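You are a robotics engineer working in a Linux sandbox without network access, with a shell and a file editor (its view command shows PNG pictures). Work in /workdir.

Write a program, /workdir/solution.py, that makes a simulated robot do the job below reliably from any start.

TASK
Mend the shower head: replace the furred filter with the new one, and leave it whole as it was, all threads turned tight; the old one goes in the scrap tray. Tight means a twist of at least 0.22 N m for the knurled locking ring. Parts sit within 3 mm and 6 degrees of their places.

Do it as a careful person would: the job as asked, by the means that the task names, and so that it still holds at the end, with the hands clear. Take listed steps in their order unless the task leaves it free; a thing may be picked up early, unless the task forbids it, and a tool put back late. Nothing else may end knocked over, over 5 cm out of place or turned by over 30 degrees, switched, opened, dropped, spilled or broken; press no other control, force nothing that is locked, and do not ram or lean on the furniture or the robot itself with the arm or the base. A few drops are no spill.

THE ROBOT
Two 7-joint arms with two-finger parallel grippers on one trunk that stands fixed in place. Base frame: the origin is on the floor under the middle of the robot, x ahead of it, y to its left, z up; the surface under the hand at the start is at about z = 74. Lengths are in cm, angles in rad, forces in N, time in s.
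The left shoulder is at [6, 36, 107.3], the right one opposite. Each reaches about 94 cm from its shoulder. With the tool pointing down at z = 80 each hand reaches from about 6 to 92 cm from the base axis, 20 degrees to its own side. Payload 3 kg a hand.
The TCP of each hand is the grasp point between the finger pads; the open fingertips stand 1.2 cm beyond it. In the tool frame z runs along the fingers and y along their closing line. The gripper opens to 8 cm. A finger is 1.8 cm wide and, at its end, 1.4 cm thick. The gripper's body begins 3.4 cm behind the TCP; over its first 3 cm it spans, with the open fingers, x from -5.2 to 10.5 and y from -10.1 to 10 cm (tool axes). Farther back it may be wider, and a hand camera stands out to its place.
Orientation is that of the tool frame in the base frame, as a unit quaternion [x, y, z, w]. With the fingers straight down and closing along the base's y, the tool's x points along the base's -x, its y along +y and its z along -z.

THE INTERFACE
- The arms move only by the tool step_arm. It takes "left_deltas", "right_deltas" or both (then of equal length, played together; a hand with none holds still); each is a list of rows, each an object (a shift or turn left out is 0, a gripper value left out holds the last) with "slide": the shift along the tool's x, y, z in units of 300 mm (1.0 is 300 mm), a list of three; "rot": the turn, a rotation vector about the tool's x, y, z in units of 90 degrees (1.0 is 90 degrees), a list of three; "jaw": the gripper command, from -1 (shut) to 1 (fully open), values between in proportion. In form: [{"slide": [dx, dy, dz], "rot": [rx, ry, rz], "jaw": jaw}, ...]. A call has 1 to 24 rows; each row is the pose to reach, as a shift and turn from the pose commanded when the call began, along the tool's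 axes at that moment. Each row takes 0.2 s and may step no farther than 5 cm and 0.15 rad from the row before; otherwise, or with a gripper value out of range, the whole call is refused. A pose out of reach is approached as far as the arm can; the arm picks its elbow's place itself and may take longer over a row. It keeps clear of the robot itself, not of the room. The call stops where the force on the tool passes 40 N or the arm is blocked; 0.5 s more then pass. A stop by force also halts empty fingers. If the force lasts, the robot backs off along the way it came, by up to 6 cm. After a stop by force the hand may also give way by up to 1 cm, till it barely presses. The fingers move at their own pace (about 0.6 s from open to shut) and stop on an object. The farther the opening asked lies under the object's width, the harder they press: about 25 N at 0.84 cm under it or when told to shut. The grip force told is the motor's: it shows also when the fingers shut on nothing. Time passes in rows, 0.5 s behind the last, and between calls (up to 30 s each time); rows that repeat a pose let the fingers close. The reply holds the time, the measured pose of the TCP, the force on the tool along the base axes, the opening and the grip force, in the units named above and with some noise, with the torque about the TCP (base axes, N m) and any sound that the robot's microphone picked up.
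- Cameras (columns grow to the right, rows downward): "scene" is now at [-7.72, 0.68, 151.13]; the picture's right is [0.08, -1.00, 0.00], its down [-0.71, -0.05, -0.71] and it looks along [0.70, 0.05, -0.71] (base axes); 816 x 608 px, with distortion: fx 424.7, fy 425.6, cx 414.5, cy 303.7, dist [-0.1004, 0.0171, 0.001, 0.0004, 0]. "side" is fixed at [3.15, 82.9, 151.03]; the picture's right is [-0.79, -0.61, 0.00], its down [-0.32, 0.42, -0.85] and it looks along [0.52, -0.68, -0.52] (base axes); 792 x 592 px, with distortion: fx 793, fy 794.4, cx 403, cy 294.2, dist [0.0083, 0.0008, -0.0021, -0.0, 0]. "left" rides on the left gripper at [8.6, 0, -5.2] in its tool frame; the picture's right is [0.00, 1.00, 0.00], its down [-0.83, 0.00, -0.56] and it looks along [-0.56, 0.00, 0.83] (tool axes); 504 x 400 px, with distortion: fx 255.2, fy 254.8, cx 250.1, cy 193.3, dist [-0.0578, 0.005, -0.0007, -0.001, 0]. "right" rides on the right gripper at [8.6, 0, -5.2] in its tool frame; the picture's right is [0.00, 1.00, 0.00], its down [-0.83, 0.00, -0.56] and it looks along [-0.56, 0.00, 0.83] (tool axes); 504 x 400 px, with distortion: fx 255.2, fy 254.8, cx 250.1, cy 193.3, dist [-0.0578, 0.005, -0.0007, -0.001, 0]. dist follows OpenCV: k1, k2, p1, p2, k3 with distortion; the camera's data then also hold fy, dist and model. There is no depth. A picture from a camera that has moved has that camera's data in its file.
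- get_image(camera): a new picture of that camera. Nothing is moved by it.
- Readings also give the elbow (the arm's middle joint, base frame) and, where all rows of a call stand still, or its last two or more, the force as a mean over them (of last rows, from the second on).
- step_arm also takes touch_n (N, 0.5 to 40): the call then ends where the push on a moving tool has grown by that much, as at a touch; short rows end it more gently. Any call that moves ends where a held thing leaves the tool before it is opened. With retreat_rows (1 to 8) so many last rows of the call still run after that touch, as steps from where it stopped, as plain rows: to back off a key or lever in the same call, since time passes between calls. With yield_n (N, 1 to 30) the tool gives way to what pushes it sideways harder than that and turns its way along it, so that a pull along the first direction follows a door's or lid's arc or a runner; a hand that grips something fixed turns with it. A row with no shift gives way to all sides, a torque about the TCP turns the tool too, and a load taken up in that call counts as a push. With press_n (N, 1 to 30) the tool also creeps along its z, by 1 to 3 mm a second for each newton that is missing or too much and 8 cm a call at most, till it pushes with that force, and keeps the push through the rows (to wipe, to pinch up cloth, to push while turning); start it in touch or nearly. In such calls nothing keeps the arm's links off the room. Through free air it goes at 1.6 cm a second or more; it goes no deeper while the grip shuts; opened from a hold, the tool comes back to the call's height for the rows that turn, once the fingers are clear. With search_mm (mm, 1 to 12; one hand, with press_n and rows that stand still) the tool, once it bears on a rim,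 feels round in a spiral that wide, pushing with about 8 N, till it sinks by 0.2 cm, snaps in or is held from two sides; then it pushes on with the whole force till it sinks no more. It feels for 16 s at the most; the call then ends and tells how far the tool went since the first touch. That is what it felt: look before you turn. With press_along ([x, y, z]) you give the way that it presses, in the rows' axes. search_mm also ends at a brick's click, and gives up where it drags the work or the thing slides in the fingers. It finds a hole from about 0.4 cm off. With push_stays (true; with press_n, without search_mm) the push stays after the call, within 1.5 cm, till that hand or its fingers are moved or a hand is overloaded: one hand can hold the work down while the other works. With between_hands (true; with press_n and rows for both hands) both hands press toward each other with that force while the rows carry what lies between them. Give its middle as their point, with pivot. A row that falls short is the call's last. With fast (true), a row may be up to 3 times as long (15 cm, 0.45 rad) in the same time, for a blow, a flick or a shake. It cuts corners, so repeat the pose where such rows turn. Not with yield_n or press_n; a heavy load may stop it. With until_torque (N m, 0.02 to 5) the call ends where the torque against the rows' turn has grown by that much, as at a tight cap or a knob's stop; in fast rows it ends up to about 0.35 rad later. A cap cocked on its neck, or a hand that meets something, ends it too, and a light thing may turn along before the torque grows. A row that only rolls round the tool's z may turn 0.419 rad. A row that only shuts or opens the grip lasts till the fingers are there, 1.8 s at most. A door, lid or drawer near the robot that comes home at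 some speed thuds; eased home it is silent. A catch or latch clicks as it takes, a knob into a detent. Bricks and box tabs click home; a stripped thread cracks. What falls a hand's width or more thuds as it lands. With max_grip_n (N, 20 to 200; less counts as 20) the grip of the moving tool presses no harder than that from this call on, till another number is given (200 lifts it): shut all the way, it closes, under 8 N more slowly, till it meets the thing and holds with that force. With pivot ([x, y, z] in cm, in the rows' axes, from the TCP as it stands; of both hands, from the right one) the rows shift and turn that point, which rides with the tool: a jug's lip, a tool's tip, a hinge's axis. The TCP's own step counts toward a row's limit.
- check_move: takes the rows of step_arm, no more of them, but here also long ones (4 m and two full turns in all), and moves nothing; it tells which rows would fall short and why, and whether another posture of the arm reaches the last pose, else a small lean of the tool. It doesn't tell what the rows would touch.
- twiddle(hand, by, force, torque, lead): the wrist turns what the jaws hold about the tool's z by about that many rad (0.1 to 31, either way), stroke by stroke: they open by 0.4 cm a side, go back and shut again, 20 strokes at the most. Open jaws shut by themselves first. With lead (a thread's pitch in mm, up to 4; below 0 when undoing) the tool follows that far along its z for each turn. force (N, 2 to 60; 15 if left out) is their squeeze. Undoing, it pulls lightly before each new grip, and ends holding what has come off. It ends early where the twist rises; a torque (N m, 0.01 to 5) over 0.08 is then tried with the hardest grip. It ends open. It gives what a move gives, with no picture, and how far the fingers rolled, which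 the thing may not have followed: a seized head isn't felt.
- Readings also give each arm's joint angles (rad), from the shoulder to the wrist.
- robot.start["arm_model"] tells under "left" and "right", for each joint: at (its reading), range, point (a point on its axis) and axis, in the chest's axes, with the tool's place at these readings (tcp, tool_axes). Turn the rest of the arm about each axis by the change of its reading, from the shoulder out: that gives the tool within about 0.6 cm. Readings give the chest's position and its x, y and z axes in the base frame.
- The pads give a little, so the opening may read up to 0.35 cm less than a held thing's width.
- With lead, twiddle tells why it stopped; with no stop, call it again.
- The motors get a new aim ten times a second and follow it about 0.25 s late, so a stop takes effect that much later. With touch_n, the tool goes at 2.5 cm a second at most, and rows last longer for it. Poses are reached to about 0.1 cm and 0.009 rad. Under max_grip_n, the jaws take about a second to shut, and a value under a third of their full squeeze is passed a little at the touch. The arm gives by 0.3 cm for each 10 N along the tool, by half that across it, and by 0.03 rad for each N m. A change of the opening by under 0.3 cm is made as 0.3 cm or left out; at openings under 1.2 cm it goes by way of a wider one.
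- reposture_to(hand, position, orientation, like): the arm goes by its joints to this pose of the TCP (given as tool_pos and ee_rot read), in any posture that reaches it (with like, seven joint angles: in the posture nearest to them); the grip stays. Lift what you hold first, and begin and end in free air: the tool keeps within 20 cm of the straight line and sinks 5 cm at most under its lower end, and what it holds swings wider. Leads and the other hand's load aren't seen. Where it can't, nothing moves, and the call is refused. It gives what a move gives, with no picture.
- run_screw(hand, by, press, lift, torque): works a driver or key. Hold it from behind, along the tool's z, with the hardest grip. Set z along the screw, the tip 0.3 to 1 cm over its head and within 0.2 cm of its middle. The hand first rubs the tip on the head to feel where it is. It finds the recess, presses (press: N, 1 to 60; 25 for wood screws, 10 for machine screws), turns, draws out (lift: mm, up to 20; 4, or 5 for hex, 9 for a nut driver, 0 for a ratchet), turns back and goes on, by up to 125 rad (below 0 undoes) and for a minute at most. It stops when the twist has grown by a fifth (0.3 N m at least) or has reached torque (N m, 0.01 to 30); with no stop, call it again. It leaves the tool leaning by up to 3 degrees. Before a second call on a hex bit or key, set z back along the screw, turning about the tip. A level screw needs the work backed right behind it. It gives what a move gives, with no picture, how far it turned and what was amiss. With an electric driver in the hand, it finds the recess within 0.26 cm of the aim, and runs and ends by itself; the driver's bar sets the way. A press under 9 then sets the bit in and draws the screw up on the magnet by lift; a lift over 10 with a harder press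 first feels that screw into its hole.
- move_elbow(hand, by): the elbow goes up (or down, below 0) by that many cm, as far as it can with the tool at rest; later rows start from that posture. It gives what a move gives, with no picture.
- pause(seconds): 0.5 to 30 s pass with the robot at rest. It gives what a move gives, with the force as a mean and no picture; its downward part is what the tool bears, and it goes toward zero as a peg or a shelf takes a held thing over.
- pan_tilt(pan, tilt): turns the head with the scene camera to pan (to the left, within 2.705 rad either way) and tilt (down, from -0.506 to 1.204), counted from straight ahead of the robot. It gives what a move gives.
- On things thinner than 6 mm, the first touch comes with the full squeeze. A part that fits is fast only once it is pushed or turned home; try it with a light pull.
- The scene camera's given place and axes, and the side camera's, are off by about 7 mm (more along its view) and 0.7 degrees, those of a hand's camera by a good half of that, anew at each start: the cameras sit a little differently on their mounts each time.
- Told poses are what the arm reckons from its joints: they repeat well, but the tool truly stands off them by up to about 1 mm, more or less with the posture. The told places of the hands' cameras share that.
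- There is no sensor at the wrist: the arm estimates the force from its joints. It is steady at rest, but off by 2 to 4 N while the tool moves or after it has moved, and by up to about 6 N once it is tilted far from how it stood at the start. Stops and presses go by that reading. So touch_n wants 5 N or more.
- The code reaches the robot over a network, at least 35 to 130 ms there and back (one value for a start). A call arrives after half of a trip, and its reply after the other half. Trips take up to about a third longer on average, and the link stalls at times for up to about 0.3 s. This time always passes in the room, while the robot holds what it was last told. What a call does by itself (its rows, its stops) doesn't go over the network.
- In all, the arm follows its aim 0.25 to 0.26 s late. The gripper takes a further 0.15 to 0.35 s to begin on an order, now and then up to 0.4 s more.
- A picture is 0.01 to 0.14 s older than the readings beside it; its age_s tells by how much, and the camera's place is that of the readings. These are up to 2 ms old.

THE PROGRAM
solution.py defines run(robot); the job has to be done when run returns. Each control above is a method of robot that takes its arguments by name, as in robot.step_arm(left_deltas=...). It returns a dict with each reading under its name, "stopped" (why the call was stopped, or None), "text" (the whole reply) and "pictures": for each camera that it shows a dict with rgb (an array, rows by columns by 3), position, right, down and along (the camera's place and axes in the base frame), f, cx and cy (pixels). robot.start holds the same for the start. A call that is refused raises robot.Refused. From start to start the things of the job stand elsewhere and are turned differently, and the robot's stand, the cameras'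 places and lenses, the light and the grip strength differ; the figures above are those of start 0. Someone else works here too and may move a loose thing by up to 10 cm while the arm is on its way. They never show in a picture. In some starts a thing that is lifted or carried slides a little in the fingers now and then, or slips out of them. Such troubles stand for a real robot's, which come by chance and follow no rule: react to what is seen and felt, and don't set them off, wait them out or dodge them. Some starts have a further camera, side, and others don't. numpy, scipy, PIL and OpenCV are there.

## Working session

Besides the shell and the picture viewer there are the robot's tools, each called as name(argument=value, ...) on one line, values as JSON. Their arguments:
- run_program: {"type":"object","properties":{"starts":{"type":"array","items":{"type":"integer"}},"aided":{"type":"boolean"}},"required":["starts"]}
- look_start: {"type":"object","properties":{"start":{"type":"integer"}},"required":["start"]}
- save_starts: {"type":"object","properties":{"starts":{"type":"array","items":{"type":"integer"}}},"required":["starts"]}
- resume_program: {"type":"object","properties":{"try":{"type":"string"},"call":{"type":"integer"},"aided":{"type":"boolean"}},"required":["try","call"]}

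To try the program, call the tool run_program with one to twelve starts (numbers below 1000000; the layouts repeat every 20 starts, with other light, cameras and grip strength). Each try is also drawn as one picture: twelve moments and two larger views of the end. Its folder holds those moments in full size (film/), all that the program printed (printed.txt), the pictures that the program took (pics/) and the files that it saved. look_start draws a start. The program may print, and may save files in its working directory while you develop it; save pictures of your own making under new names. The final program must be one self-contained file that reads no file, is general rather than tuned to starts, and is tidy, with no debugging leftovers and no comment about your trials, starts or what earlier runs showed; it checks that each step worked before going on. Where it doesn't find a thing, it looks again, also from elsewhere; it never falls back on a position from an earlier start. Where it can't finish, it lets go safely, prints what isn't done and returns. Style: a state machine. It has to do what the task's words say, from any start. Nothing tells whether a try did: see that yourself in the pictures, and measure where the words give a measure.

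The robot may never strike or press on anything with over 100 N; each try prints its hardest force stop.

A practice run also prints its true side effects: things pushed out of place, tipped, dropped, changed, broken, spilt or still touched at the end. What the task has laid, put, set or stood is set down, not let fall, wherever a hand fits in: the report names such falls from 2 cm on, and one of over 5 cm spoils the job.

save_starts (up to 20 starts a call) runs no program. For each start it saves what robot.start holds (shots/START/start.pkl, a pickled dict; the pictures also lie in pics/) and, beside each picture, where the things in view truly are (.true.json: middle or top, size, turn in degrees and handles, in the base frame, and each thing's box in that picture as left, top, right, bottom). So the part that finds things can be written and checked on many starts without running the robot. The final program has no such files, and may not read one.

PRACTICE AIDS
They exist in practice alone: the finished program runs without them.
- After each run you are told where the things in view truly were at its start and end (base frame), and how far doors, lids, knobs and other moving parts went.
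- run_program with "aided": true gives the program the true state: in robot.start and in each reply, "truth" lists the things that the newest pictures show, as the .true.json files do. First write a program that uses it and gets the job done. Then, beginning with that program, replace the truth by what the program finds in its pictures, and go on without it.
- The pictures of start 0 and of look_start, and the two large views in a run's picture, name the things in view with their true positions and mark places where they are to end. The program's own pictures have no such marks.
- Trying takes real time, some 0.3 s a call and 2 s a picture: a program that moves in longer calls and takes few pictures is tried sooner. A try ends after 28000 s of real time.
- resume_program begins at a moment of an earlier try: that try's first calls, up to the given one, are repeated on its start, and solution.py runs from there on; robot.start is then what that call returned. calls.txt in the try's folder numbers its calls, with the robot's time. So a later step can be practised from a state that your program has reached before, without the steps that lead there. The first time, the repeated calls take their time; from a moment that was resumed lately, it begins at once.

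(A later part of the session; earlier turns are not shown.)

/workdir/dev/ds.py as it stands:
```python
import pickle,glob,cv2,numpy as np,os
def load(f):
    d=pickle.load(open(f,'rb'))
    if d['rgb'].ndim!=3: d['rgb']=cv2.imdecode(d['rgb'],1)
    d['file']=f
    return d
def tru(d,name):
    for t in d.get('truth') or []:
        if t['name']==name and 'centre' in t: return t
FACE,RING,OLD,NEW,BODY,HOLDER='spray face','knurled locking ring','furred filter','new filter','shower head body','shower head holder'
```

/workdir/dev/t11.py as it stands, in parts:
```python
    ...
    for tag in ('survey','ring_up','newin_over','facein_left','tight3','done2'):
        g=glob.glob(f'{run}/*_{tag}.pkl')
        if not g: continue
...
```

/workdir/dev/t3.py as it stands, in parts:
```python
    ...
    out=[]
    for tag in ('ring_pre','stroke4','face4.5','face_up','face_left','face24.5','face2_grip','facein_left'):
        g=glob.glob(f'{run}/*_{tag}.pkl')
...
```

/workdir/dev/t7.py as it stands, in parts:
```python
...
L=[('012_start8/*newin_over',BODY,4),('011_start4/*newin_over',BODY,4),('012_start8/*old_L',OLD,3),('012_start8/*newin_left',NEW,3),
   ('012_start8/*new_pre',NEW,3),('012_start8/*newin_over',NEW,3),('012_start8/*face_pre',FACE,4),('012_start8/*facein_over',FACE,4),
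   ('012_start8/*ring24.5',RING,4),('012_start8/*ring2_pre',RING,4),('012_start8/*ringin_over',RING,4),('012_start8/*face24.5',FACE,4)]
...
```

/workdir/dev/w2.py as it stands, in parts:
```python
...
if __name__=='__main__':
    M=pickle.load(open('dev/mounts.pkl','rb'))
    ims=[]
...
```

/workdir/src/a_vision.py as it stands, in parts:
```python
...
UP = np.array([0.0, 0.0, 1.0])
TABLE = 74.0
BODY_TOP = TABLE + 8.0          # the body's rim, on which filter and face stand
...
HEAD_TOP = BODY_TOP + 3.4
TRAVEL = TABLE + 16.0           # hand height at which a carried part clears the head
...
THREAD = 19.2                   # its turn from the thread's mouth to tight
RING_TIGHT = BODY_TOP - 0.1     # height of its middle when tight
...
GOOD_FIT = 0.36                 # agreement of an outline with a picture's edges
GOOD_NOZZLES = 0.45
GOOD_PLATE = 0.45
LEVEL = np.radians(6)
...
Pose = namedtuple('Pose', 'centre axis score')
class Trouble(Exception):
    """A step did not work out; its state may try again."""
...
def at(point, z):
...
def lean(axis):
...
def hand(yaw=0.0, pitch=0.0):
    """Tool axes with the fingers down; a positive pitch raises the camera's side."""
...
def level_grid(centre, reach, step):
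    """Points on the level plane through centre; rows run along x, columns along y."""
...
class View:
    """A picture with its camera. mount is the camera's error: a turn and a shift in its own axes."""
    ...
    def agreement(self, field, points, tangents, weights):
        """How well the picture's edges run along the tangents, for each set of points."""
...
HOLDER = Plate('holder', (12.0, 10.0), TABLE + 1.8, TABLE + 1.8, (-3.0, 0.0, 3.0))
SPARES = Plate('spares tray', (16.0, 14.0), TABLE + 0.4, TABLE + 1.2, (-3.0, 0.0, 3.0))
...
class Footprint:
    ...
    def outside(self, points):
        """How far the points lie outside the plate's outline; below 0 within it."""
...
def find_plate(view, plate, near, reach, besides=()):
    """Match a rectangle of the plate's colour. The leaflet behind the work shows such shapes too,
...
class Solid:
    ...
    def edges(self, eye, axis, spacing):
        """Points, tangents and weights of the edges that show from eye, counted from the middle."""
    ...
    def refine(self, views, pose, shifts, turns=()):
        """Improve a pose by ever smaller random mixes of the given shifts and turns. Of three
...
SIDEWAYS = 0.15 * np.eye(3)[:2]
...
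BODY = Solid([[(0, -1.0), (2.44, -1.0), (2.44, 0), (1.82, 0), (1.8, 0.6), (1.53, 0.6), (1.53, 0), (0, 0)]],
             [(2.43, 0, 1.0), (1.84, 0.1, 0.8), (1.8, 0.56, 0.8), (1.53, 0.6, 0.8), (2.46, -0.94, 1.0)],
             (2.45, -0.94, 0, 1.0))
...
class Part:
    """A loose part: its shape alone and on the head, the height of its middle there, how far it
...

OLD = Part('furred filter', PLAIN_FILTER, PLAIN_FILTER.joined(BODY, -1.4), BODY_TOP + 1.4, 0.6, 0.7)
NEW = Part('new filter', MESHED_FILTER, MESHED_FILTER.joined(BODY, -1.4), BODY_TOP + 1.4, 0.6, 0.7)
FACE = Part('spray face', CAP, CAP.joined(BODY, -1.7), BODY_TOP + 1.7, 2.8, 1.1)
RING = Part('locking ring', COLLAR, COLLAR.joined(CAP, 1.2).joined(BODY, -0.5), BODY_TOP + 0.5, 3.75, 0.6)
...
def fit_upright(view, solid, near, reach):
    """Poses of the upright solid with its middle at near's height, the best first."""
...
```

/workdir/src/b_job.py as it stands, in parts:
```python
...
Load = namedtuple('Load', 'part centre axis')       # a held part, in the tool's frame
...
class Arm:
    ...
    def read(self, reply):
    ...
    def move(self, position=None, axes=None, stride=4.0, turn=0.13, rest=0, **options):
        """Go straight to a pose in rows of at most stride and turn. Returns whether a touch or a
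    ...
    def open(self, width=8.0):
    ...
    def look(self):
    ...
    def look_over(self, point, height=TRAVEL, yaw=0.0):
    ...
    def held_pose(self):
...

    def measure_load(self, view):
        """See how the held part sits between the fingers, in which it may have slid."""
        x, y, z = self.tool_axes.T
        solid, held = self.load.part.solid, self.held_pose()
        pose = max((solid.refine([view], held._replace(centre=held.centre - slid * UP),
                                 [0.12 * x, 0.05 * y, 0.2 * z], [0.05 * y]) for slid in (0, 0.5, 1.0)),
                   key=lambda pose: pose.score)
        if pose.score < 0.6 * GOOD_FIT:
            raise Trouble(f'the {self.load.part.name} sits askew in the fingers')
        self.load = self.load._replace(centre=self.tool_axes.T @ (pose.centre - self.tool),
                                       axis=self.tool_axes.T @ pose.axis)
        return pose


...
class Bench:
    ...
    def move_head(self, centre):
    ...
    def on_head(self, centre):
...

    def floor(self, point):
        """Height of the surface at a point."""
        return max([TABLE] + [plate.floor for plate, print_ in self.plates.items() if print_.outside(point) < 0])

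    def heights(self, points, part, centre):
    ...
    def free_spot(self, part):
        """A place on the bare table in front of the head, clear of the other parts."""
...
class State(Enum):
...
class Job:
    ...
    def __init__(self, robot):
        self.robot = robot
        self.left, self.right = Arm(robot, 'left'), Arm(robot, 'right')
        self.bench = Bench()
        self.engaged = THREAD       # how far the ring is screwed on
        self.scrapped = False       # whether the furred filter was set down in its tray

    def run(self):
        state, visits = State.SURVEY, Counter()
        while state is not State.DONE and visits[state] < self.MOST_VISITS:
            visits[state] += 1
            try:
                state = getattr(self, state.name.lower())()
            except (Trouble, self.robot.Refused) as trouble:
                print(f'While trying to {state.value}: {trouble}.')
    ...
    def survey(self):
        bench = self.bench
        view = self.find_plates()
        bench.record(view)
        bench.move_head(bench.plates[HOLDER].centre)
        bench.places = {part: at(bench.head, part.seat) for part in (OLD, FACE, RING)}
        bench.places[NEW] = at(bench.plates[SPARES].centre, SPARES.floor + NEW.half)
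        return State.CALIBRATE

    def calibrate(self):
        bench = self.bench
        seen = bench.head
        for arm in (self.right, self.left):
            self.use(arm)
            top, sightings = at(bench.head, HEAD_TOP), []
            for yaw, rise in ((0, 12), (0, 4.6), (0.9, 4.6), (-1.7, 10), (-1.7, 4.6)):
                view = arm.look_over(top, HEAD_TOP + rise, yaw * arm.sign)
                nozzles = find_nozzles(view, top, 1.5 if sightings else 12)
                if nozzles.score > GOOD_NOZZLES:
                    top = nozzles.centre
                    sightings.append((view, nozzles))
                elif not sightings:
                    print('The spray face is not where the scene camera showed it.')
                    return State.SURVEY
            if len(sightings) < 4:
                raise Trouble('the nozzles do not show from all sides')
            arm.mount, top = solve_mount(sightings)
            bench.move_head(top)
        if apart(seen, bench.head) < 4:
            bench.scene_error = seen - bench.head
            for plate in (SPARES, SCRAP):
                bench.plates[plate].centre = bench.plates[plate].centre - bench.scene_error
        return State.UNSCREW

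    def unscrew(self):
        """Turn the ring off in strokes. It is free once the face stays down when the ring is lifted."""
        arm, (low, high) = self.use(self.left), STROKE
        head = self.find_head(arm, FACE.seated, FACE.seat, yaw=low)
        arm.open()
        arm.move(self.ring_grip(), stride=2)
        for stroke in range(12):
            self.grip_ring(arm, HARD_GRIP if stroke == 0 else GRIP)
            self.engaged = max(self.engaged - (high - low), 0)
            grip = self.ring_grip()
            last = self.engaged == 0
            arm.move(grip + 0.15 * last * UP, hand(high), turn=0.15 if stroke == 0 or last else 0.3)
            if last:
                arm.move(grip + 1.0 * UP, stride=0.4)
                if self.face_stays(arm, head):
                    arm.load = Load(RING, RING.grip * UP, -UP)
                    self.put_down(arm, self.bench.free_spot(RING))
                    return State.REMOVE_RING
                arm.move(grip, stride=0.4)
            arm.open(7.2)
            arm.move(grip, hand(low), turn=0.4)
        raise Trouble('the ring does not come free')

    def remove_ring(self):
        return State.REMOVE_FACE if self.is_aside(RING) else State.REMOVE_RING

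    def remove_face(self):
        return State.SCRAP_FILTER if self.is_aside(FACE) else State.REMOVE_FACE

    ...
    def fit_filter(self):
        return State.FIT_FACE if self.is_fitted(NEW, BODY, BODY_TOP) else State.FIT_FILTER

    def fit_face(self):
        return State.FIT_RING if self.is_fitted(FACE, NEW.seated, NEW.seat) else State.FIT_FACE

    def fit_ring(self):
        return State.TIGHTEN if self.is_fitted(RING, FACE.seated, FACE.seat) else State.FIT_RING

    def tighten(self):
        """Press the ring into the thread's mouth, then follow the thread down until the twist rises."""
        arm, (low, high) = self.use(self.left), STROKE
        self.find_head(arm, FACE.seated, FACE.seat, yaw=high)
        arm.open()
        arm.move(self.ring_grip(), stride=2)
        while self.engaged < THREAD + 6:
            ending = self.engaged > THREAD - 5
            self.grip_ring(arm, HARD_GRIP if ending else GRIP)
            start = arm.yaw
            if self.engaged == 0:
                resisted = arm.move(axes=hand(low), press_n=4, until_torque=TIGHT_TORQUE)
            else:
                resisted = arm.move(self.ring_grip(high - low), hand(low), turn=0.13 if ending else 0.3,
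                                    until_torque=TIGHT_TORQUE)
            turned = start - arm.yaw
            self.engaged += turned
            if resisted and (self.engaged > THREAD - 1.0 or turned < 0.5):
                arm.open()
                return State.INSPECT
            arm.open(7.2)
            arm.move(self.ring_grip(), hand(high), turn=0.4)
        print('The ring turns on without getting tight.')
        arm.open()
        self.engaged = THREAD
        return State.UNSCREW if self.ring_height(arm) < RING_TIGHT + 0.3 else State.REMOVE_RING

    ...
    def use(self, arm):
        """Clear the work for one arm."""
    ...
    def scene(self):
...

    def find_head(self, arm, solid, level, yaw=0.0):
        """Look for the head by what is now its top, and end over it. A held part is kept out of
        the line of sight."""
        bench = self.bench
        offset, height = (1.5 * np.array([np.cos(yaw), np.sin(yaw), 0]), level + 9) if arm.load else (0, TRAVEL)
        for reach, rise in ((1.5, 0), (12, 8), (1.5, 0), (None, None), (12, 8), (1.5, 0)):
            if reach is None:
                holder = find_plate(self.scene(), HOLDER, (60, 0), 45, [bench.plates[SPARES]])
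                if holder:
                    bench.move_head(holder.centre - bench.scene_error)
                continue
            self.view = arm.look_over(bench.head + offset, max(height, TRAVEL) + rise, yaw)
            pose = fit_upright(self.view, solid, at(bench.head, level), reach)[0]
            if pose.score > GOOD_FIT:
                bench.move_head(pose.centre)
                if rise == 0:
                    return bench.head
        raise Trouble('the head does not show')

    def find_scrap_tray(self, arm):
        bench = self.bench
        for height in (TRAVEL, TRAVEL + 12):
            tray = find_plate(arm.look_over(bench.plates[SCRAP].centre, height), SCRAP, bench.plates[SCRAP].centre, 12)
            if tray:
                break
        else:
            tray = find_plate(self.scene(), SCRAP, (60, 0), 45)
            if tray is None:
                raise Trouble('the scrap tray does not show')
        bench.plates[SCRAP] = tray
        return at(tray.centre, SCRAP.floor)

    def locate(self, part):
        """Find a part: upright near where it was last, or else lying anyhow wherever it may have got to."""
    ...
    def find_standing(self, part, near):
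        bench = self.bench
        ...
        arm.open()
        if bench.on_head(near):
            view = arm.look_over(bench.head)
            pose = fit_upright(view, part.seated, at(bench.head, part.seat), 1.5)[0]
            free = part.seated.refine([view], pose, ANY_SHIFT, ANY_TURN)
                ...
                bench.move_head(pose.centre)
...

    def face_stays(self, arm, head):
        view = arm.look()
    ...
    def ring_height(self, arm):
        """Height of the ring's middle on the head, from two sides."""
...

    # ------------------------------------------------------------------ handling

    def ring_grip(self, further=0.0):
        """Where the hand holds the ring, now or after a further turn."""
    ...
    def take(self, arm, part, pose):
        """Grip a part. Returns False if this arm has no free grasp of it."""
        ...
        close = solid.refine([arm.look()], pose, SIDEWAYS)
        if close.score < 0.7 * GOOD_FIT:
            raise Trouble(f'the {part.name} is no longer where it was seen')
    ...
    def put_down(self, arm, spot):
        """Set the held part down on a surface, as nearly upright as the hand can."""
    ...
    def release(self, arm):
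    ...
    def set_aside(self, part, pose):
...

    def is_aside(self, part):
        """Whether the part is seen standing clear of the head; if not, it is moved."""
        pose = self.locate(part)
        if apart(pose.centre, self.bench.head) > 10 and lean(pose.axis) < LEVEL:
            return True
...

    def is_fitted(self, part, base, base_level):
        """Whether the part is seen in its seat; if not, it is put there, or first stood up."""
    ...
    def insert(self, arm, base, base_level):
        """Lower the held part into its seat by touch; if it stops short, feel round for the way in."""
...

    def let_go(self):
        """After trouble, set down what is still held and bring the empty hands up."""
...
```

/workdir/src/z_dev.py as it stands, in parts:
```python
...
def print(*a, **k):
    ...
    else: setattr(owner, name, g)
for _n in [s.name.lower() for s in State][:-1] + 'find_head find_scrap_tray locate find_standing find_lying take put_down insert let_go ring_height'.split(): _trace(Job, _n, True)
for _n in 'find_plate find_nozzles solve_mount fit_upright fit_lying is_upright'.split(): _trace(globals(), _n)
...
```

View /workdir/dev/a.png

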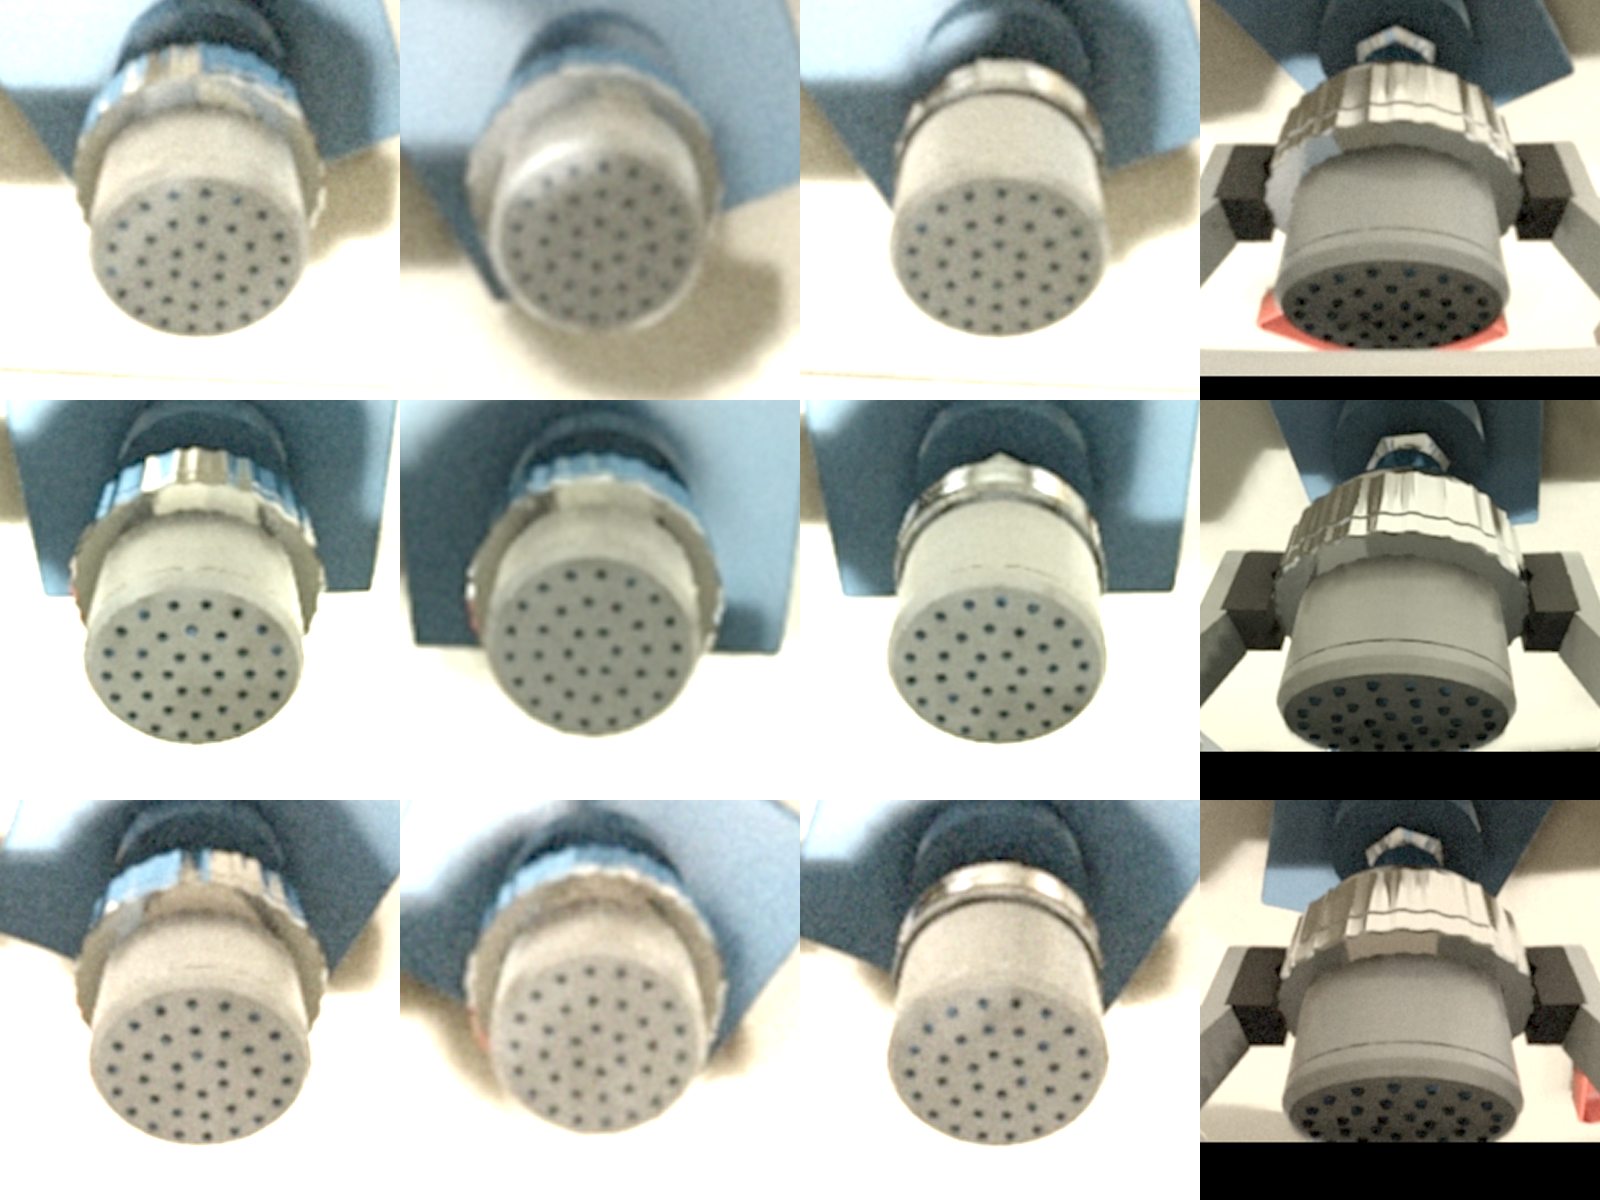

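```bash
cd /workdir && cat > dev/w1.py <<'EOF'
import sys,time; sys.path.insert(0,'dev'); sys.path.insert(0,'src')
import ds,glob,pickle,os
from ds import load,tru
from a_vision import *
np.set_printoptions(precision=2,suppress=True,linewidth=250)
M=pickle.load(open('dev/mounts.pkl','rb'))
rng=np.random.default_rng(1)
Z=np.arange(81.6,85.3,0.1)
def prof(v,c):
    out=[]
    for z in Z:
        cc=at(c,z); p,t,w=RING.seated.edges(v.place-cc,UP,0.25)
        g=level_grid(cc,0.1,0.05).reshape(-1,3)
        out.append(v.agreement(v.sharp,g[:,None]+p,t,w).max())
    return np.array(out)
for tag in ['ring_pre','stroke0','stroke4','stroke7','pull','tight0','tight3','tight7','face_pre','facein_set']:
  R=[]
  for run in M:
    g=sorted(glob.glob(run+f'/*_{tag}.pkl'))
    if not g: continue
    d=load(g[-1]); v=View(d,M[run]); t=tru(d,ds.FACE); r=tru(d,ds.RING)
    if not t or t['centre'][2]<83: continue
    f=fit_upright(View(load(glob.glob(run+'/*head4.5.pkl')[0]),M[run]),FACE.seated,at(t['centre'],FACE.seat),1.5)[0]
    s=prof(v,f.centre)
    zt=r['centre'][2] if r else 74.8
    R.append([v.place[2]-5.2,zt,Z[s.argmax()]-zt,s.max(),s[np.abs(Z-Z[s.argmax()])>0.35].max()/s.max()])
  R=np.array(R); print(tag,len(R),'\n tcp',R[:,0],'\n true',R[:,1],'\n err',R[:,2],'\n score',R[:,3],'\n second',R[:,4])
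EOF
python3 dev/w1.py 2>&1
```

```text
ring_pre 26 
 tcp [82.82 83.08 81.68 82.37 82.22 82.54 82.68 82.7  82.67 82.16 82.35 82.72 82.68 82.67 82.27 82.72 82.13 83.43 82.39 82.29 81.98 82.61 82.31 82.63 82.04 81.53] 
 true [81.9 81.9 81.9 81.9 81.9 81.9 81.9 81.9 81.9 81.9 81.9 81.9 81.9 81.9 81.9 81.9 81.9 81.9 81.9 81.9 81.9 81.9 81.9 81.9 81.9 81.9] 
 err [-0.  -0.1 -0.  -0.1 -0.  -0.  -0.2 -0.  -0.  -0.1 -0.  -0.  -0.  -0.  -0.1 -0.  -0.  -0.  -0.1 -0.1 -0.  -0.1  0.1 -0.1 -0.  -0. ] 
 score [0.47 0.49 0.39 0.48 0.46 0.45 0.46 0.38 0.46 0.42 0.47 0.38 0.44 0.39 0.39 0.46 0.43 0.44 0.43 0.42 0.48 0.38 0.4  0.41 0.44 0.5 ] 
 second [0.7  0.64 0.6  0.57 0.48 0.62 0.54 0.68 0.57 0.61 0.58 0.6  0.59 0.64 0.57 0.58 0.58 0.57 0.58 0.58 0.59 0.65 0.6  0.57 0.54 0.62]
stroke0 26 
 tcp [83.   83.19 81.81 82.48 82.32 82.58 82.76 82.81 82.72 82.31 82.44 82.77 82.77 82.7  82.36 82.84 82.09 83.48 82.46 82.34 82.12 82.64 82.29 82.67 82.12 81.54] 
 true [82. 82. 82. 82. 82. 82. 82. 82. 82. 82. 82. 82. 82. 82. 82. 82. 82. 82. 82. 82. 82. 82. 82. 82. 82. 82.] 
 err [-0.  -0.1 -0.1 -0.  -0.  -0.1 -0.  -0.  -0.1 -0.  -0.  -0.  -0.1 -0.1 -0.1  0.2  0.1 -0.  -0.1 -0.1  0.1 -0.  -0.  -0.1 -0.  -0.1] 
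 score [0.39 0.43 0.36 0.36 0.38 0.36 0.38 0.38 0.35 0.38 0.45 0.38 0.38 0.36 0.35 0.35 0.42 0.46 0.41 0.42 0.47 0.38 0.39 0.38 0.41 0.41] 
 second [0.66 0.66 0.71 0.72 0.53 0.69 0.67 0.5  0.68 0.56 0.63 0.53 0.73 0.65 0.63 0.53 0.58 0.57 0.54 0.63 0.56 0.57 0.61 0.63 0.56 0.78]
stroke4 26 
 tcp [83.34 83.5  82.19 82.76 82.69 82.91 83.08 83.07 83.08 82.54 82.85 83.15 83.05 83.02 82.7  83.2  82.43 83.79 82.73 82.77 82.53 82.94 82.69 83.01 82.46 81.93] 
 true [82.3 82.3 82.3 82.3 82.3 82.3 82.3 82.3 82.3 82.3 82.3 82.3 82.3 82.3 82.3 82.4 82.3 82.3 82.3 82.3 82.3 82.4 82.3 82.3 82.3 82.3] 
 err [ 0.1 -0.1 -0.   0.1 -0.  -0.  -0.1 -0.  -0.  -0.   0.1  0.1 -0.  -0.  -0.   0.3  0.1 -0.  -0.1 -0.   0.1 -0.  -0.  -0.  -0.  -0.1] 
 score [0.43 0.37 0.37 0.35 0.36 0.39 0.38 0.38 0.4  0.41 0.44 0.32 0.44 0.41 0.32 0.32 0.47 0.43 0.41 0.4  0.43 0.41 0.43 0.36 0.43 0.4 ] 
 second [0.65 0.72 0.67 0.73 0.51 0.61 0.69 0.47 0.64 0.56 0.58 0.75 0.66 0.61 0.66 0.58 0.53 0.57 0.54 0.57 0.61 0.54 0.58 0.58 0.53 0.74]
stroke7 26 
 tcp [83.69 83.78 82.49 83.21 83.09 83.25 83.46 83.48 83.44 82.94 83.21 83.51 83.4  83.31 83.08 83.52 82.79 84.1  83.12 83.12 82.78 83.32 83.   83.36 82.79 82.34] 
 true [82.7 82.7 82.7 82.7 82.7 82.7 82.7 82.7 82.7 82.7 82.8 82.7 82.7 82.6 82.7 82.7 82.7 82.7 82.7 82.7 82.6 82.7 82.7 82.7 82.6 82.7] 
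 err [-0.  -0.1 -0.1 -0.  -0.  -0.1 -0.1 -0.  -0.1 -0.1 -0.  -0.  -0.1 -0.  -0.   0.2  0.1 -0.  -0.1  0.1 -0.  -0.  -0.  -0.1 -0.  -0.1] 
 score [0.41 0.37 0.33 0.37 0.4  0.41 0.37 0.32 0.37 0.35 0.39 0.32 0.42 0.35 0.37 0.34 0.42 0.4  0.43 0.46 0.44 0.4  0.37 0.38 0.41 0.47] 
 second [0.65 0.67 0.77 0.7  0.48 0.58 0.7  0.57 0.66 0.59 0.61 0.68 0.66 0.66 0.56 0.6  0.62 0.66 0.6  0.53 0.61 0.56 0.58 0.61 0.6  0.65]
pull 26 
 tcp [84.44 84.56 83.28 83.94 83.89 84.04 84.31 84.2  84.21 83.69 83.9  84.24 84.19 84.11 83.81 84.26 83.62 84.89 83.87 83.79 83.56 84.09 83.77 84.12 83.65 83.09] 
 true [83.4 83.5 83.5 83.4 83.5 83.4 83.5 83.4 83.4 83.4 83.5 83.5 83.5 83.4 83.5 83.5 83.6 83.5 83.5 83.4 83.4 83.5 83.5 83.5 83.5 83.5] 
 err [-0.  -0.1 -0.1  0.1 -0.  -0.  -0.  -0.  -0.  -0.  -0.  -0.1 -0.1 -0.  -0.1  0.2  0.1  0.1 -0.1 -0.   0.1 -0.  -0.  -0.1 -0.1 -0.1] 
 score [0.41 0.43 0.34 0.33 0.4  0.4  0.37 0.35 0.39 0.38 0.38 0.34 0.43 0.36 0.39 0.32 0.42 0.42 0.45 0.46 0.38 0.33 0.42 0.36 0.41 0.47] 
 second [0.65 0.58 0.75 0.76 0.51 0.6  0.68 0.55 0.6  0.62 0.63 0.65 0.58 0.6  0.61 0.67 0.58 0.61 0.48 0.53 0.69 0.62 0.55 0.69 0.57 0.56]
tight0 20 
 tcp [83.5  83.5  83.02 83.07 83.34 83.31 83.26 82.81 82.98 83.34 83.15 83.4  82.58 84.   82.87 82.93 82.48 83.18 83.34 82.65] 
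 true [82.5 82.5 82.5 82.5 82.5 82.5 82.5 82.5 82.5 82.5 82.5 82.5 82.5 82.5 82.5 82.5 82.5 82.5 82.5 82.5] 
 err [-0.1 -0.1 -0.1 -0.1 -0.2 -0.1 -0.4 -0.1 -0.  -0.1 -0.1  0.1 -0.  -0.1 -0.1 -0.1 -0.1 -0.1  0.2 -0.1] 
 score [0.41 0.42 0.41 0.38 0.41 0.36 0.35 0.36 0.37 0.33 0.42 0.4  0.39 0.39 0.42 0.41 0.38 0.39 0.33 0.43] 
 second [0.66 0.6  0.59 0.55 0.64 0.53 0.64 0.68 0.68 0.64 0.65 0.62 0.65 0.62 0.47 0.58 0.77 0.55 0.59 0.58]
tight3 20 
 tcp [83.06 83.39 82.7  82.75 83.05 82.97 83.03 82.47 82.71 83.02 82.93 83.09 82.31 83.67 82.67 82.59 82.35 82.9  82.86 82.35] 
 true [82.3 82.3 82.2 82.2 82.2 82.3 82.2 82.2 82.2 82.2 82.2 82.2 82.3 82.2 82.2 82.2 82.2 82.2 82.3 82.2] 
 err [-0.4  0.6 -0.  -0.1 -0.2 -0.5 -0.  -0.1 -0.   0.1 -0.  -0.  -0.4 -0.  -0.1 -0.1 -0.   0.1  0.1 -0. ] 
 score [0.32 0.34 0.41 0.42 0.42 0.29 0.4  0.42 0.44 0.37 0.44 0.42 0.25 0.42 0.38 0.4  0.44 0.32 0.34 0.42] 
 second [0.91 0.61 0.57 0.54 0.64 0.73 0.57 0.53 0.58 0.63 0.67 0.58 0.9  0.67 0.51 0.55 0.58 0.63 0.62 0.59]
tight7 20 
 tcp [82.67 82.84 82.35 82.39 82.75 82.73 82.52 82.15 82.45 82.65 82.66 82.85 82.06 83.46 82.29 82.32 82.11 82.59 82.36 82.16] 
 true [82.  81.9 81.9 81.9 81.9 81.9 81.9 81.9 81.9 81.9 81.9 81.9 81.9 81.9 81.9 81.9 81.9 81.9 81.9 81.9] 
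 err [ 2.   3.1 -0.  -0.1 -0.1 -0.1 -0.1 -0.   0.1 -0.1 -0.1 -0.  -0.  -0.  -0.1 -0.1 -0.  -0.1  0.2 -0. ] 
 score [0.22 0.17 0.41 0.38 0.35 0.21 0.42 0.38 0.43 0.34 0.43 0.38 0.38 0.42 0.4  0.41 0.4  0.35 0.18 0.32] 
 second [0.97 0.92 0.61 0.66 0.6  0.91 0.61 0.6  0.67 0.64 0.63 0.56 0.7  0.63 0.42 0.63 0.6  0.63 0.84 0.76]
face_pre 25 
 tcp [84.73 84.9  83.51 84.24 84.09 84.33 84.58 84.56 84.43 84.02 84.23 84.54 84.42 84.4  84.59 85.08 84.42 85.71 84.67 84.61 84.45 84.91 84.59 84.99 84.38] 
 true [74.8 74.8 74.8 74.8 74.8 74.8 74.8 74.8 74.8 74.8 74.8 74.8 74.8 74.8 74.8 74.8 74.8 74.8 74.8 74.8 74.8 74.8 74.8 75.5 74.8] 
 err [6.8 6.8 9.4 9.4 6.8 9.2 6.8 6.8 6.8 6.8 9.5 6.8 6.8 6.8 6.8 6.9 6.8 6.8 6.8 9.6 6.8 6.8 6.8 6.1 6.8] 
 score [0.14 0.2  0.14 0.16 0.17 0.17 0.21 0.18 0.15 0.19 0.16 0.17 0.15 0.16 0.17 0.17 0.21 0.16 0.15 0.16 0.2  0.17 0.21 0.19 0.19] 
 second [0.92 0.74 0.92 0.97 0.86 0.9  0.57 0.88 0.91 0.83 0.93 0.86 0.88 0.91 0.89 0.9  0.69 0.96 0.92 0.97 0.66 0.92 0.71 0.73 0.74]
facein_set 20 
 tcp [84.79 84.92 84.2  84.36 84.56 84.54 84.51 83.94 84.18 84.53 84.51 85.18 84.44 85.71 84.73 84.69 84.4  84.92 84.9  84.38] 
 true [74.8 74.8 74.8 74.8 74.8 74.8 74.8 74.8 74.8 74.8 74.8 74.8 74.8 74.8 74.8 74.8 74.8 74.8 75.5 74.8] 
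 err [6.8 6.8 6.8 9.4 6.8 6.8 6.8 6.8 6.8 6.8 6.8 6.8 6.8 6.8 6.9 9.6 7.  6.8 6.8 6.8] 
 score [0.16 0.15 0.16 0.14 0.17 0.2  0.16 0.18 0.17 0.14 0.15 0.21 0.21 0.15 0.14 0.13 0.16 0.21 0.13 0.19] 
 second [0.84 0.91 0.91 0.89 0.71 0.71 0.85 0.89 0.81 0.87 0.79 0.58 0.68 0.89 0.93 0.98 0.73 0.65 0.91 0.8 ]
```

```bash
cd /workdir && python3 - <<'EOF'
import sys; sys.path.insert(0,'dev')
from ds import *
import glob
f=sorted(glob.glob('runs/011_start4/*.pkl'))
for x in f[-6:]:
    d=load(x); print(x); 
    for t in d['truth'] or []:
        if 'filter' in t['name'] or 'ring' in t['name']: print('  ',t)
EOF
cat runs/011_start4/printed.txt | tail -20; ls runs/011_start4 | tail -12
```

```text
runs/011_start4/042_newin_over.pkl
   {'name': 'new filter', 'centre': [61.6, 28.0, 75.8], 'size': [3.0, 3.0, 2.8], 'yaw': 62.0, 'tilt': 180, 'foot_top_z': [74.4, 77.2]}
   {'name': 'knurled locking ring', 'centre': [53.6, 10.4, 74.8], 'size': [5.8, 5.8, 1.7], 'yaw': -75.0, 'tilt': 0, 'foot_top_z': [74.0, 75.7]}
   {'name': 'furred filter', 'centre': [65.1, -31.4, 75.8], 'size': [3.0, 3.0, 2.8], 'yaw': -114.0, 'tilt': 0, 'foot_top_z': [74.4, 77.2]}
runs/011_start4/043_quit.pkl
   {'name': 'new filter', 'centre': [61.6, 28.0, 75.8], 'size': [3.0, 3.0, 2.8], 'yaw': 62.0, 'tilt': 180, 'foot_top_z': [74.4, 77.2]}
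   {'name': 'knurled locking ring', 'centre': [53.6, 10.4, 74.8], 'size': [5.8, 5.8, 1.7], 'yaw': -75.0, 'tilt': 0, 'foot_top_z': [74.0, 75.7]}
   {'name': 'furred filter', 'centre': [65.1, -31.4, 75.8], 'size': [3.0, 3.0, 2.8], 'yaw': -114.0, 'tilt': 0, 'foot_top_z': [74.4, 77.2]}
runs/011_start4/044_quit_up.pkl
   {'name': 'new filter', 'centre': [61.6, 28.0, 75.8], 'size': [3.0, 3.0, 2.8], 'yaw': 62.0, 'tilt': 180, 'foot_top_z': [74.4, 77.2]}
   {'name': 'knurled locking ring', 'centre': [53.6, 10.4, 74.8], 'size': [5.8, 5.8, 1.7], 'yaw': -75.0, 'tilt': 0, 'foot_top_z': [74.0, 75.7]}
   {'name': 'furred filter', 'centre': [65.1, -31.4, 75.8], 'size': [3.0, 3.0, 2.8], 'yaw': -114.0, 'tilt': 0, 'foot_top_z': [74.4, 77.2]}
runs/011_start4/045_quit.pkl
   {'name': 'new filter', 'centre': [61.6, 28.0, 75.8], 'size': [3.0, 3.0, 2.8], 'yaw': 62.0, 'tilt': 180, 'foot_top_z': [74.4, 77.2]}
   {'name': 'knurled locking ring', 'centre': [53.6, 10.4, 74.8], 'size': [5.8, 5.8, 1.7], 'yaw': -75.0, 'tilt': 0, 'foot_top_z': [74.0, 75.7]}
   {'name': 'furred filter', 'centre': [65.1, -31.4, 75.8], 'size': [3.0, 3.0, 2.8], 'yaw': -114.0, 'tilt': 0, 'foot_top_z': [74.4, 77.2]}
runs/011_start4/046_quit_up.pkl
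   {'name': 'new filter', 'centre': [61.6, 28.0, 75.8], 'size': [3.0, 3.0, 2.8], 'yaw': 62.0, 'tilt': 180, 'foot_top_z': [74.4, 77.2]}
   {'name': 'knurled locking ring', 'centre': [53.6, 10.4, 74.8], 'size': [5.8, 5.8, 1.7], 'yaw': -75.0, 'tilt': 0, 'foot_top_z': [74.0, 75.7]}
   {'name': 'furred filter', 'centre': [65.1, -31.4, 75.8], 'size': [3.0, 3.0, 2.8], 'yaw': -114.0, 'tilt': 0, 'foot_top_z': [74.4, 77.2]}
runs/011_start4/047_quit_scene.pkl
   {'name': 'new filter', 'centre': [61.6, 28.0, 75.8], 'size': [3.0, 3.0, 2.8], 'yaw': 62.0, 'tilt': 180, 'foot_top_z': [74.4, 77.2]}
   {'name': 'knurled locking ring', 'centre': [53.6, 10.4, 74.8], 'size': [5.8, 5.8, 1.7], 'yaw': -75.0, 'tilt': 0, 'foot_top_z': [74.0, 75.7]}
   {'name': 'furred filter', 'centre': [65.1, -31.4, 75.8], 'size': [3.0, 3.0, 2.8], 'yaw': -114.0, 'tilt': 0, 'foot_top_z': [74.4, 77.2]}
G 20
SLID new filter [-0.2  -0.07  0.67] [-1.7   6.2   7.91] 171 newin_up t 165.9
SLID new filter [-1.7   6.2   7.91] [ 6.04 27.56 13.15] 180 newin_over t 167.9
QUIT lost {'new filter'} t 167.9
043_quit.pkl
044_quit_up.pkl
045_quit.pkl
046_quit_up.pkl
047_quit_scene.pkl
calls.txt
film
film.png
log.txt
pics
printed.txt
solution.py
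```

```bash
cd /workdir && python3 - <<'EOF'
import re
a=open('src/a_vision.py').read(); b=open('src/b_job.py').read()
def sub(s,old,new):
    assert s.count(old)==1,(s.count(old),old)
    return s.replace(old,new)
a=sub(a,"""OLD = Part('furred filter'""","""STEM = Part('body', BODY, BODY, BODY_TOP, 0.0, 0.0)
OLD = Part('furred filter'""")
a=sub(a,"""GOOD_NOZZLES =""","""FAIR_FIT = 0.26                 # the same, for a part that must be about there
GOOD_NOZZLES =""")

b=sub(b,"""    def measure_load(self, view):
        \"\"\"See how the held part sits between the fingers, in which it may have slid.\"\"\"
        x, y, z = self.tool_axes.T
        solid, held = self.load.part.solid, self.held_pose()
""","""    def measure_load(self, view, solid):
        \"\"\"See how the held part sits between the fingers, in which it may have slid.\"\"\"
        x, y, z = self.tool_axes.T
        held = self.held_pose()
""")
b=sub(b,"if pose.score < 0.6 * GOOD_FIT:\n            raise Trouble(f'the {self.load","if pose.score < FAIR_FIT:\n            raise Trouble(f'the {self.load")
b=sub(b,"""    def floor(self, point):
        \"\"\"Height of the surface at a point.\"\"\"
        return max([TABLE] + [plate.floor for plate, print_ in self.plates.items() if print_.outside(point) < 0])
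""","""    def is_seated(self, part, pose):
        return self.on_head(pose.centre) and pose.centre[2] < part.seat + 0.3 and lean(pose.axis) < LEVEL

    def floor(self, point):
        \"\"\"Height of the surface at a point.\"\"\"
        return max([TABLE] + [plate.floor for plate, footprint in self.plates.items() if footprint.outside(point) < 0])
""")
b=sub(b,"""        bench.places[NEW] = at(bench.plates[SPARES].centre, SPARES.floor + NEW.half)
        return State.CALIBRATE""","""        return State.CALIBRATE""")
b=sub(b,"""bench.plates[plate].centre - bench.scene_error
        return State.UNSCREW""","""bench.plates[plate].centre - bench.scene_error
        bench.places[NEW] = at(bench.plates[SPARES].centre, SPARES.floor + NEW.half)
        return State.UNSCREW""")
b=sub(b,"""        head = self.find_head(arm, FACE.seated, FACE.seat, yaw=low)
        arm.open()
        arm.move(self.ring_grip(), stride=2)
        for stroke""","""        if self.reach_ring(arm, low) is None:
            return State.REMOVE_RING
        for stroke""")
b=sub(b,"""                if self.face_stays(arm, head):
                    arm.load = Load(RING, RING.grip * UP, -UP)
                    self.put_down(arm, self.bench.free_spot(RING))
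                    return""","""                if self.face_stays(arm):
                    arm.load = Load(RING, RING.grip * UP, -UP)
                    return""")
b=sub(b,"""        return State.REMOVE_FACE if self.is_aside(RING) else State.REMOVE_RING
""","""        if self.left.load:
            self.put_down(self.left, self.bench.free_spot(RING))
        pose = self.locate(RING)
        if self.bench.is_seated(RING, pose):
            return State.UNSCREW
        return State.REMOVE_FACE if self.is_aside(RING, pose) else State.REMOVE_RING
""")
b=sub(b,"self.is_aside(FACE) else","self.is_aside(FACE, self.locate(FACE)) else")
b=sub(b,"self.is_fitted(NEW, BODY, BODY_TOP)","self.is_fitted(NEW, STEM)")
b=sub(b,"self.is_fitted(FACE, NEW.seated, NEW.seat)","self.is_fitted(FACE, NEW)")
b=sub(b,"self.is_fitted(RING, FACE.seated, FACE.seat)","self.is_fitted(RING, FACE)")
b=sub(b,"""        self.find_head(arm, FACE.seated, FACE.seat, yaw=high)
        arm.open()
        arm.move(self.ring_grip(), stride=2)
""","""        if self.reach_ring(arm, high) is None:
            return State.FIT_RING
""")
b=sub(b,"""        self.engaged = THREAD
        return State.UNSCREW if self.ring_height(arm) < RING_TIGHT + 0.3 else State.REMOVE_RING

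    def inspect(self):
        arm = self.use(self.left)
        if self.ring_height(arm) < RING_TIGHT + 0.3:
            return State.DONE
        print('The ring is tight but not down on the face.')
        return State.UNSCREW
""","""        self.engaged = THREAD
        return State.UNSCREW

    def inspect(self):
        height = self.reach_ring(self.use(self.left), 0.0)
        if height is not None and height < RING_TIGHT + 0.3:
            return State.DONE
        print('The ring is tight but not down on the face.')
        return State.UNSCREW
""")
i=b.index("    def find_head("); j=b.index("    def find_scrap_tray(")
b=b[:i]+'''    def find_head(self, arm, top, yaw=0.0):
        """Look for the head by the part that is now its top: from close by, then from higher up,
        then with the scene camera's help. Returns the last close view."""
        bench = self.bench
        past_load = 1.5 * np.array([np.cos(yaw), np.sin(yaw), 0]) if arm.load else 0
        height = max(TRAVEL, top.seat + 9) if arm.load else TRAVEL
        for attempt in range(5):
            wide = attempt % 2
            holder = attempt == 3 and find_plate(self.scene(), HOLDER, (60, 0), 45, [bench.plates[SPARES]])
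            if holder:
                bench.move_head(holder.centre - bench.scene_error)
            view = arm.look_over(bench.head + past_load, height + 8 * wide, yaw)
            pose = fit_upright(view, top.seated, at(bench.head, top.seat), 12 if wide else 1.5)[0]
            if pose.score > GOOD_FIT:
                bench.move_head(pose.centre)
                if not wide:
                    return view
        raise Trouble('the head does not show')

'''+b[j:]
b=sub(b,"""        if bench.on_head(near):
            view = arm.look_over(bench.head)
""","""        if bench.on_head(near) and part is RING:
            height = self.reach_ring(arm, 0.0)
            if height is not None:
                return Pose(at(bench.head, height), UP, 1.0)
        elif bench.on_head(near):
            view = arm.look_over(bench.head)
""")
i=b.index("    def face_stays("); j=b.index("    # ------------------------------------------------------------------ handling")
b=b[:i]+'''    def face_stays(self, arm):
        view, head = arm.look(), self.bench.head
        down, lifted = (FACE.solid.refine([view], Pose(at(head, FACE.seat + rise), UP, 0), SIDEWAYS / 2).score
                        for rise in (0, 0.9))
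        return down > lifted

    def reach_ring(self, arm, yaw):
        """Bring the open hand down round the head, from where the ring's edges show best. Returns
        the height of the ring's middle, or None if it does not sit level on the head."""
        arm.open()
        self.find_head(arm, FACE, yaw)
        if arm.move(self.ring_grip(), stride=1.0, touch_n=10):
            return None
        view = arm.look()
        pose = max((RING.seated.refine([view], Pose(at(self.bench.head, level), UP, 0), np.diag([0.03, 0.03, 0.08]))
                    for level in np.arange(RING_TIGHT, HEAD_TOP, 0.3)), key=lambda pose: pose.score)
        return pose.centre[2] if pose.score > FAIR_FIT else None

'''+b[j:]
b=sub(b,"close.score < 0.7 * GOOD_FIT","close.score < FAIR_FIT")
b=sub(b,"""    def is_aside(self, part):
        \"\"\"Whether the part is seen standing clear of the head; if not, it is moved.\"\"\"
        pose = self.locate(part)
""","""    def is_aside(self, part, pose):
        \"\"\"Whether the part stands clear of the head; if not, it is moved.\"\"\"
""")
i=b.index("    def is_fitted("); j=b.index("    def let_go(")
b=b[:i]+'''    def is_fitted(self, part, base):
        """Whether the part is seen in its seat; if not, it is put there, or first stood up."""
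        arm, pose = self.left, self.locate(part)
        if self.bench.is_seated(part, pose):
            return True
        if self.bench.on_head(pose.centre) or lean(pose.axis) > LEVEL or not self.take(arm, part, pose):
            self.set_aside(part, pose)
        elif lean(-arm.load.axis) > LEVEL:
            self.put_down(arm, self.bench.free_spot(part))
        else:
            self.insert(arm, base)
        return False

    def insert(self, arm, base):
        """Lower the held part into its seat by touch; if it stops short, feel round for the way in."""
        part = arm.load.part
        view = self.find_head(arm, base)
        if lean(arm.measure_load(view, part.solid).axis) > LEVEL:
            raise Trouble(f'the {part.name} has turned in the fingers')
        seated = at(self.bench.head, part.seat) - hand() @ arm.load.centre
        arm.move(at(seated, arm.position[2]))
        arm.move(seated + (part.entry + 1.0) * UP, stride=1.5)
        arm.move(seated - 0.5 * UP, stride=0.3, touch_n=5)
        if arm.measure_load(arm.look(), part.seated).centre[2] > part.seat + 0.3:
            arm.move(rest=3, press_n=8, search_mm=3)
            if arm.measure_load(arm.look(), part.seated).centre[2] > part.seat + 0.3:
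                raise Trouble(f'the {part.name} does not go into its seat')
        self.release(arm)

'''+b[j:]
open('src/a_vision.py','w').write(a); open('src/b_job.py','w').write(b)
z=open('src/z_dev.py').read().replace('let_go ring_height','let_go reach_ring'); open('src/z_dev.py','w').write(z)
EOF
cat > build.sh <<'EOF'
#!/bin/bash
cd /workdir; cat src/a_vision.py src/b_job.py src/z_dev.py "$@" > solution.py; python3 -m pyflakes solution.py 2>/dev/null; python3 -c "import ast;ast.parse(open('solution.py').read())"
EOF
chmod +x build.sh; ./build.sh
```

```text
(no output)
```

run_program(starts=[8,18,0], aided=true)

```text
start 8: the program ran to its end; ended at 379 s after 256 calls; force stops 0; side effects: none; picture: runs/026_start8/film.png
truly, at the start (base frame, cm): shower head holder middle [56.8, -13.3, 75.8], turned -120.0 degrees; shower head body middle [56.8, -13.3, 79.2], turned -120.0 degrees; new filter middle [59.8, 13.7, 75.8], turned -77.0 degrees; spray face middle [56.8, -13.3, 83.7], turned -120.0 degrees; knurled locking ring middle [56.8, -13.3, 81.9], turned -120.0 degrees; scrap tray top [60.4, -36.7, 74.4], turned -97.0 degrees; scrap tray middle [60.4, -36.7, 75.2], turned -97.0 degrees; spares tray middle [59.8, 13.7, 74.6], turned -77.0 degrees; guest towel middle [64.4, -63.5, 76.4], its own corners [[52.7, -59.5, 74.7], [54.3, -69.9, 74.7], [75.1, -69.9, 76.5], [76.9, -57.5, 78.9]], 26% lying open; laundry tub middle [64.5, -63.7, 77.2], turned -90.0 degrees
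truly, at the end (base frame, cm): shower head holder middle [56.8, -13.5, 75.8], turned -127.0 degrees; shower head body middle [56.9, -13.5, 79.2], turned -125.0 degrees; new filter middle [56.9, -13.6, 83.4], turned -78.0 degrees; spray face middle [56.9, -13.6, 83.7], turned -124.0 degrees; knurled locking ring middle [56.9, -13.5, 81.9], turned -92.0 degrees; furred filter middle [60.5, -36.7, 75.8], turned -120.0 degrees; scrap tray top [60.4, -36.7, 74.4], turned -97.0 degrees; scrap tray middle [60.4, -36.7, 75.2], turned -97.0 degrees; guest towel middle [64.4, -63.5, 76.4], its own corners [[52.7, -59.5, 74.7], [54.3, -69.9, 74.7], [75.1, -69.9, 76.5], [76.9, -57.5, 78.9]], 26% lying open; laundry tub middle [64.5, -63.7, 77.2], turned -90.0 degrees; spares tray middle [59.8, 13.7, 74.6], turned -77.0 degrees
While trying to fit the spray face: the spray face is no longer where it was seen.
The shower head is mended.
t 378.8 real 467

start 18: the program ran to its end; ended at 414 s after 291 calls; force stops 0; side effects: none; picture: runs/026_start18/film.png
truly, at the start (base frame, cm): shower head holder middle [77.8, 1.8, 75.8], turned -121.0 degrees; shower head body middle [77.8, 1.8, 79.2], turned -121.0 degrees; new filter middle [69.5, 24.3, 75.8], turned -106.0 degrees; spray face middle [77.8, 1.8, 83.7], turned -121.0 degrees; knurled locking ring middle [77.8, 1.8, 81.9], turned -121.0 degrees; scrap tray top [68.2, -17.2, 74.4], turned -88.0 degrees; spares tray middle [69.5, 24.3, 74.6], turned -106.0 degrees; scrap tray middle [68.2, -17.2, 75.2], turned -88.0 degrees
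truly, at the end (base frame, cm): shower head holder middle [77.9, 1.8, 75.8], turned -124.0 degrees; shower head body middle [77.9, 1.8, 79.2], turned -124.0 degrees; new filter middle [77.9, 1.8, 83.4], turned -117.0 degrees; spray face middle [77.8, 1.8, 83.7], turned -126.0 degrees; knurled locking ring middle [77.9, 1.8, 81.9], turned -95.0 degrees; furred filter middle [68.1, -17.0, 75.8], turned -119.0 degrees; scrap tray top [68.2, -17.2, 74.4], turned -88.0 degrees; guest towel middle [74.4, -53.5, 76.4], its own corners [[62.7, -49.6, 74.7], [64.3, -59.9, 74.7], [85.0, -59.9, 76.5], [86.9, -47.6, 78.9]], 26% lying open; spares tray middle [69.5, 24.3, 74.6], turned -106.0 degrees; laundry tub middle [74.5, -53.7, 77.2], turned -90.0 degrees
While trying to put the locking ring on: the head does not show.
While trying to put the locking ring on: the head does not show.
The shower head is mended.
t 413.8 real 493

start 0: the program ran to its end; ended at 156 s after 117 calls; force stops 0; side effects: none; picture: runs/026_start0/film.png
truly, at the start (base frame, cm): shower head holder middle [71.9, 5.7, 75.8], turned -125.0 degrees; shower head body middle [71.9, 5.7, 79.2], turned -125.0 degrees; new filter middle [71.1, 28.1, 75.8], turned -105.0 degrees; spray face middle [71.9, 5.7, 83.7], turned -125.0 degrees; knurled locking ring middle [71.9, 5.7, 81.9], turned -125.0 degrees; scrap tray top [80.6, -22.8, 74.4], turned -83.0 degrees; spares tray middle [71.1, 28.1, 74.6], turned -105.0 degrees
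truly, at the end (base frame, cm): shower head holder middle [71.9, 5.7, 75.8], turned -125.0 degrees; shower head body middle [71.9, 5.7, 79.2], turned -125.0 degrees; new filter middle [71.1, 28.1, 75.8], turned -105.0 degrees; spray face middle [71.9, 5.7, 83.7], turned -125.0 degrees; knurled locking ring middle [71.9, 5.7, 81.9], turned -125.0 degrees; scrap tray top [80.6, -22.8, 74.4], turned -83.0 degrees; spares tray middle [71.1, 28.1, 74.6], turned -105.0 degrees; guest towel middle [74.4, -53.5, 76.4], its own corners [[62.7, -49.6, 74.7], [64.3, -59.9, 74.7], [85.0, -59.9, 76.5], [86.9, -47.6, 78.9]], 26% lying open; laundry tub middle [74.5, -53.7, 77.2], turned -90.0 degrees
While trying to measure the head with the hand cameras: the nozzles do not show from all sides.
While trying to measure the head with the hand cameras: the nozzles do not show from all sides.
While trying to measure the head with the hand cameras: the nozzles do not show from all sides.
While trying to measure the head with the hand cameras: the nozzles do not show from all sides.
While trying to measure the head with the hand cameras: the nozzles do not show from all sides.
While trying to measure the head with the hand cameras: the nozzles do not show from all sides.
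While trying to measure the head with the hand cameras: the nozzles do not show from all sides.
While trying to measure the head with the hand cameras: the nozzles do not show from all sides.
Not done: measure the head with the hand cameras; unscrew the locking ring; set the locking ring aside; set the spray face aside; put the furred filter in the scrap tray; fit the new filter; fit the spray face; put the locking ring on; turn the locking ring tight; check the closed head.
t 156.2 real 143
```

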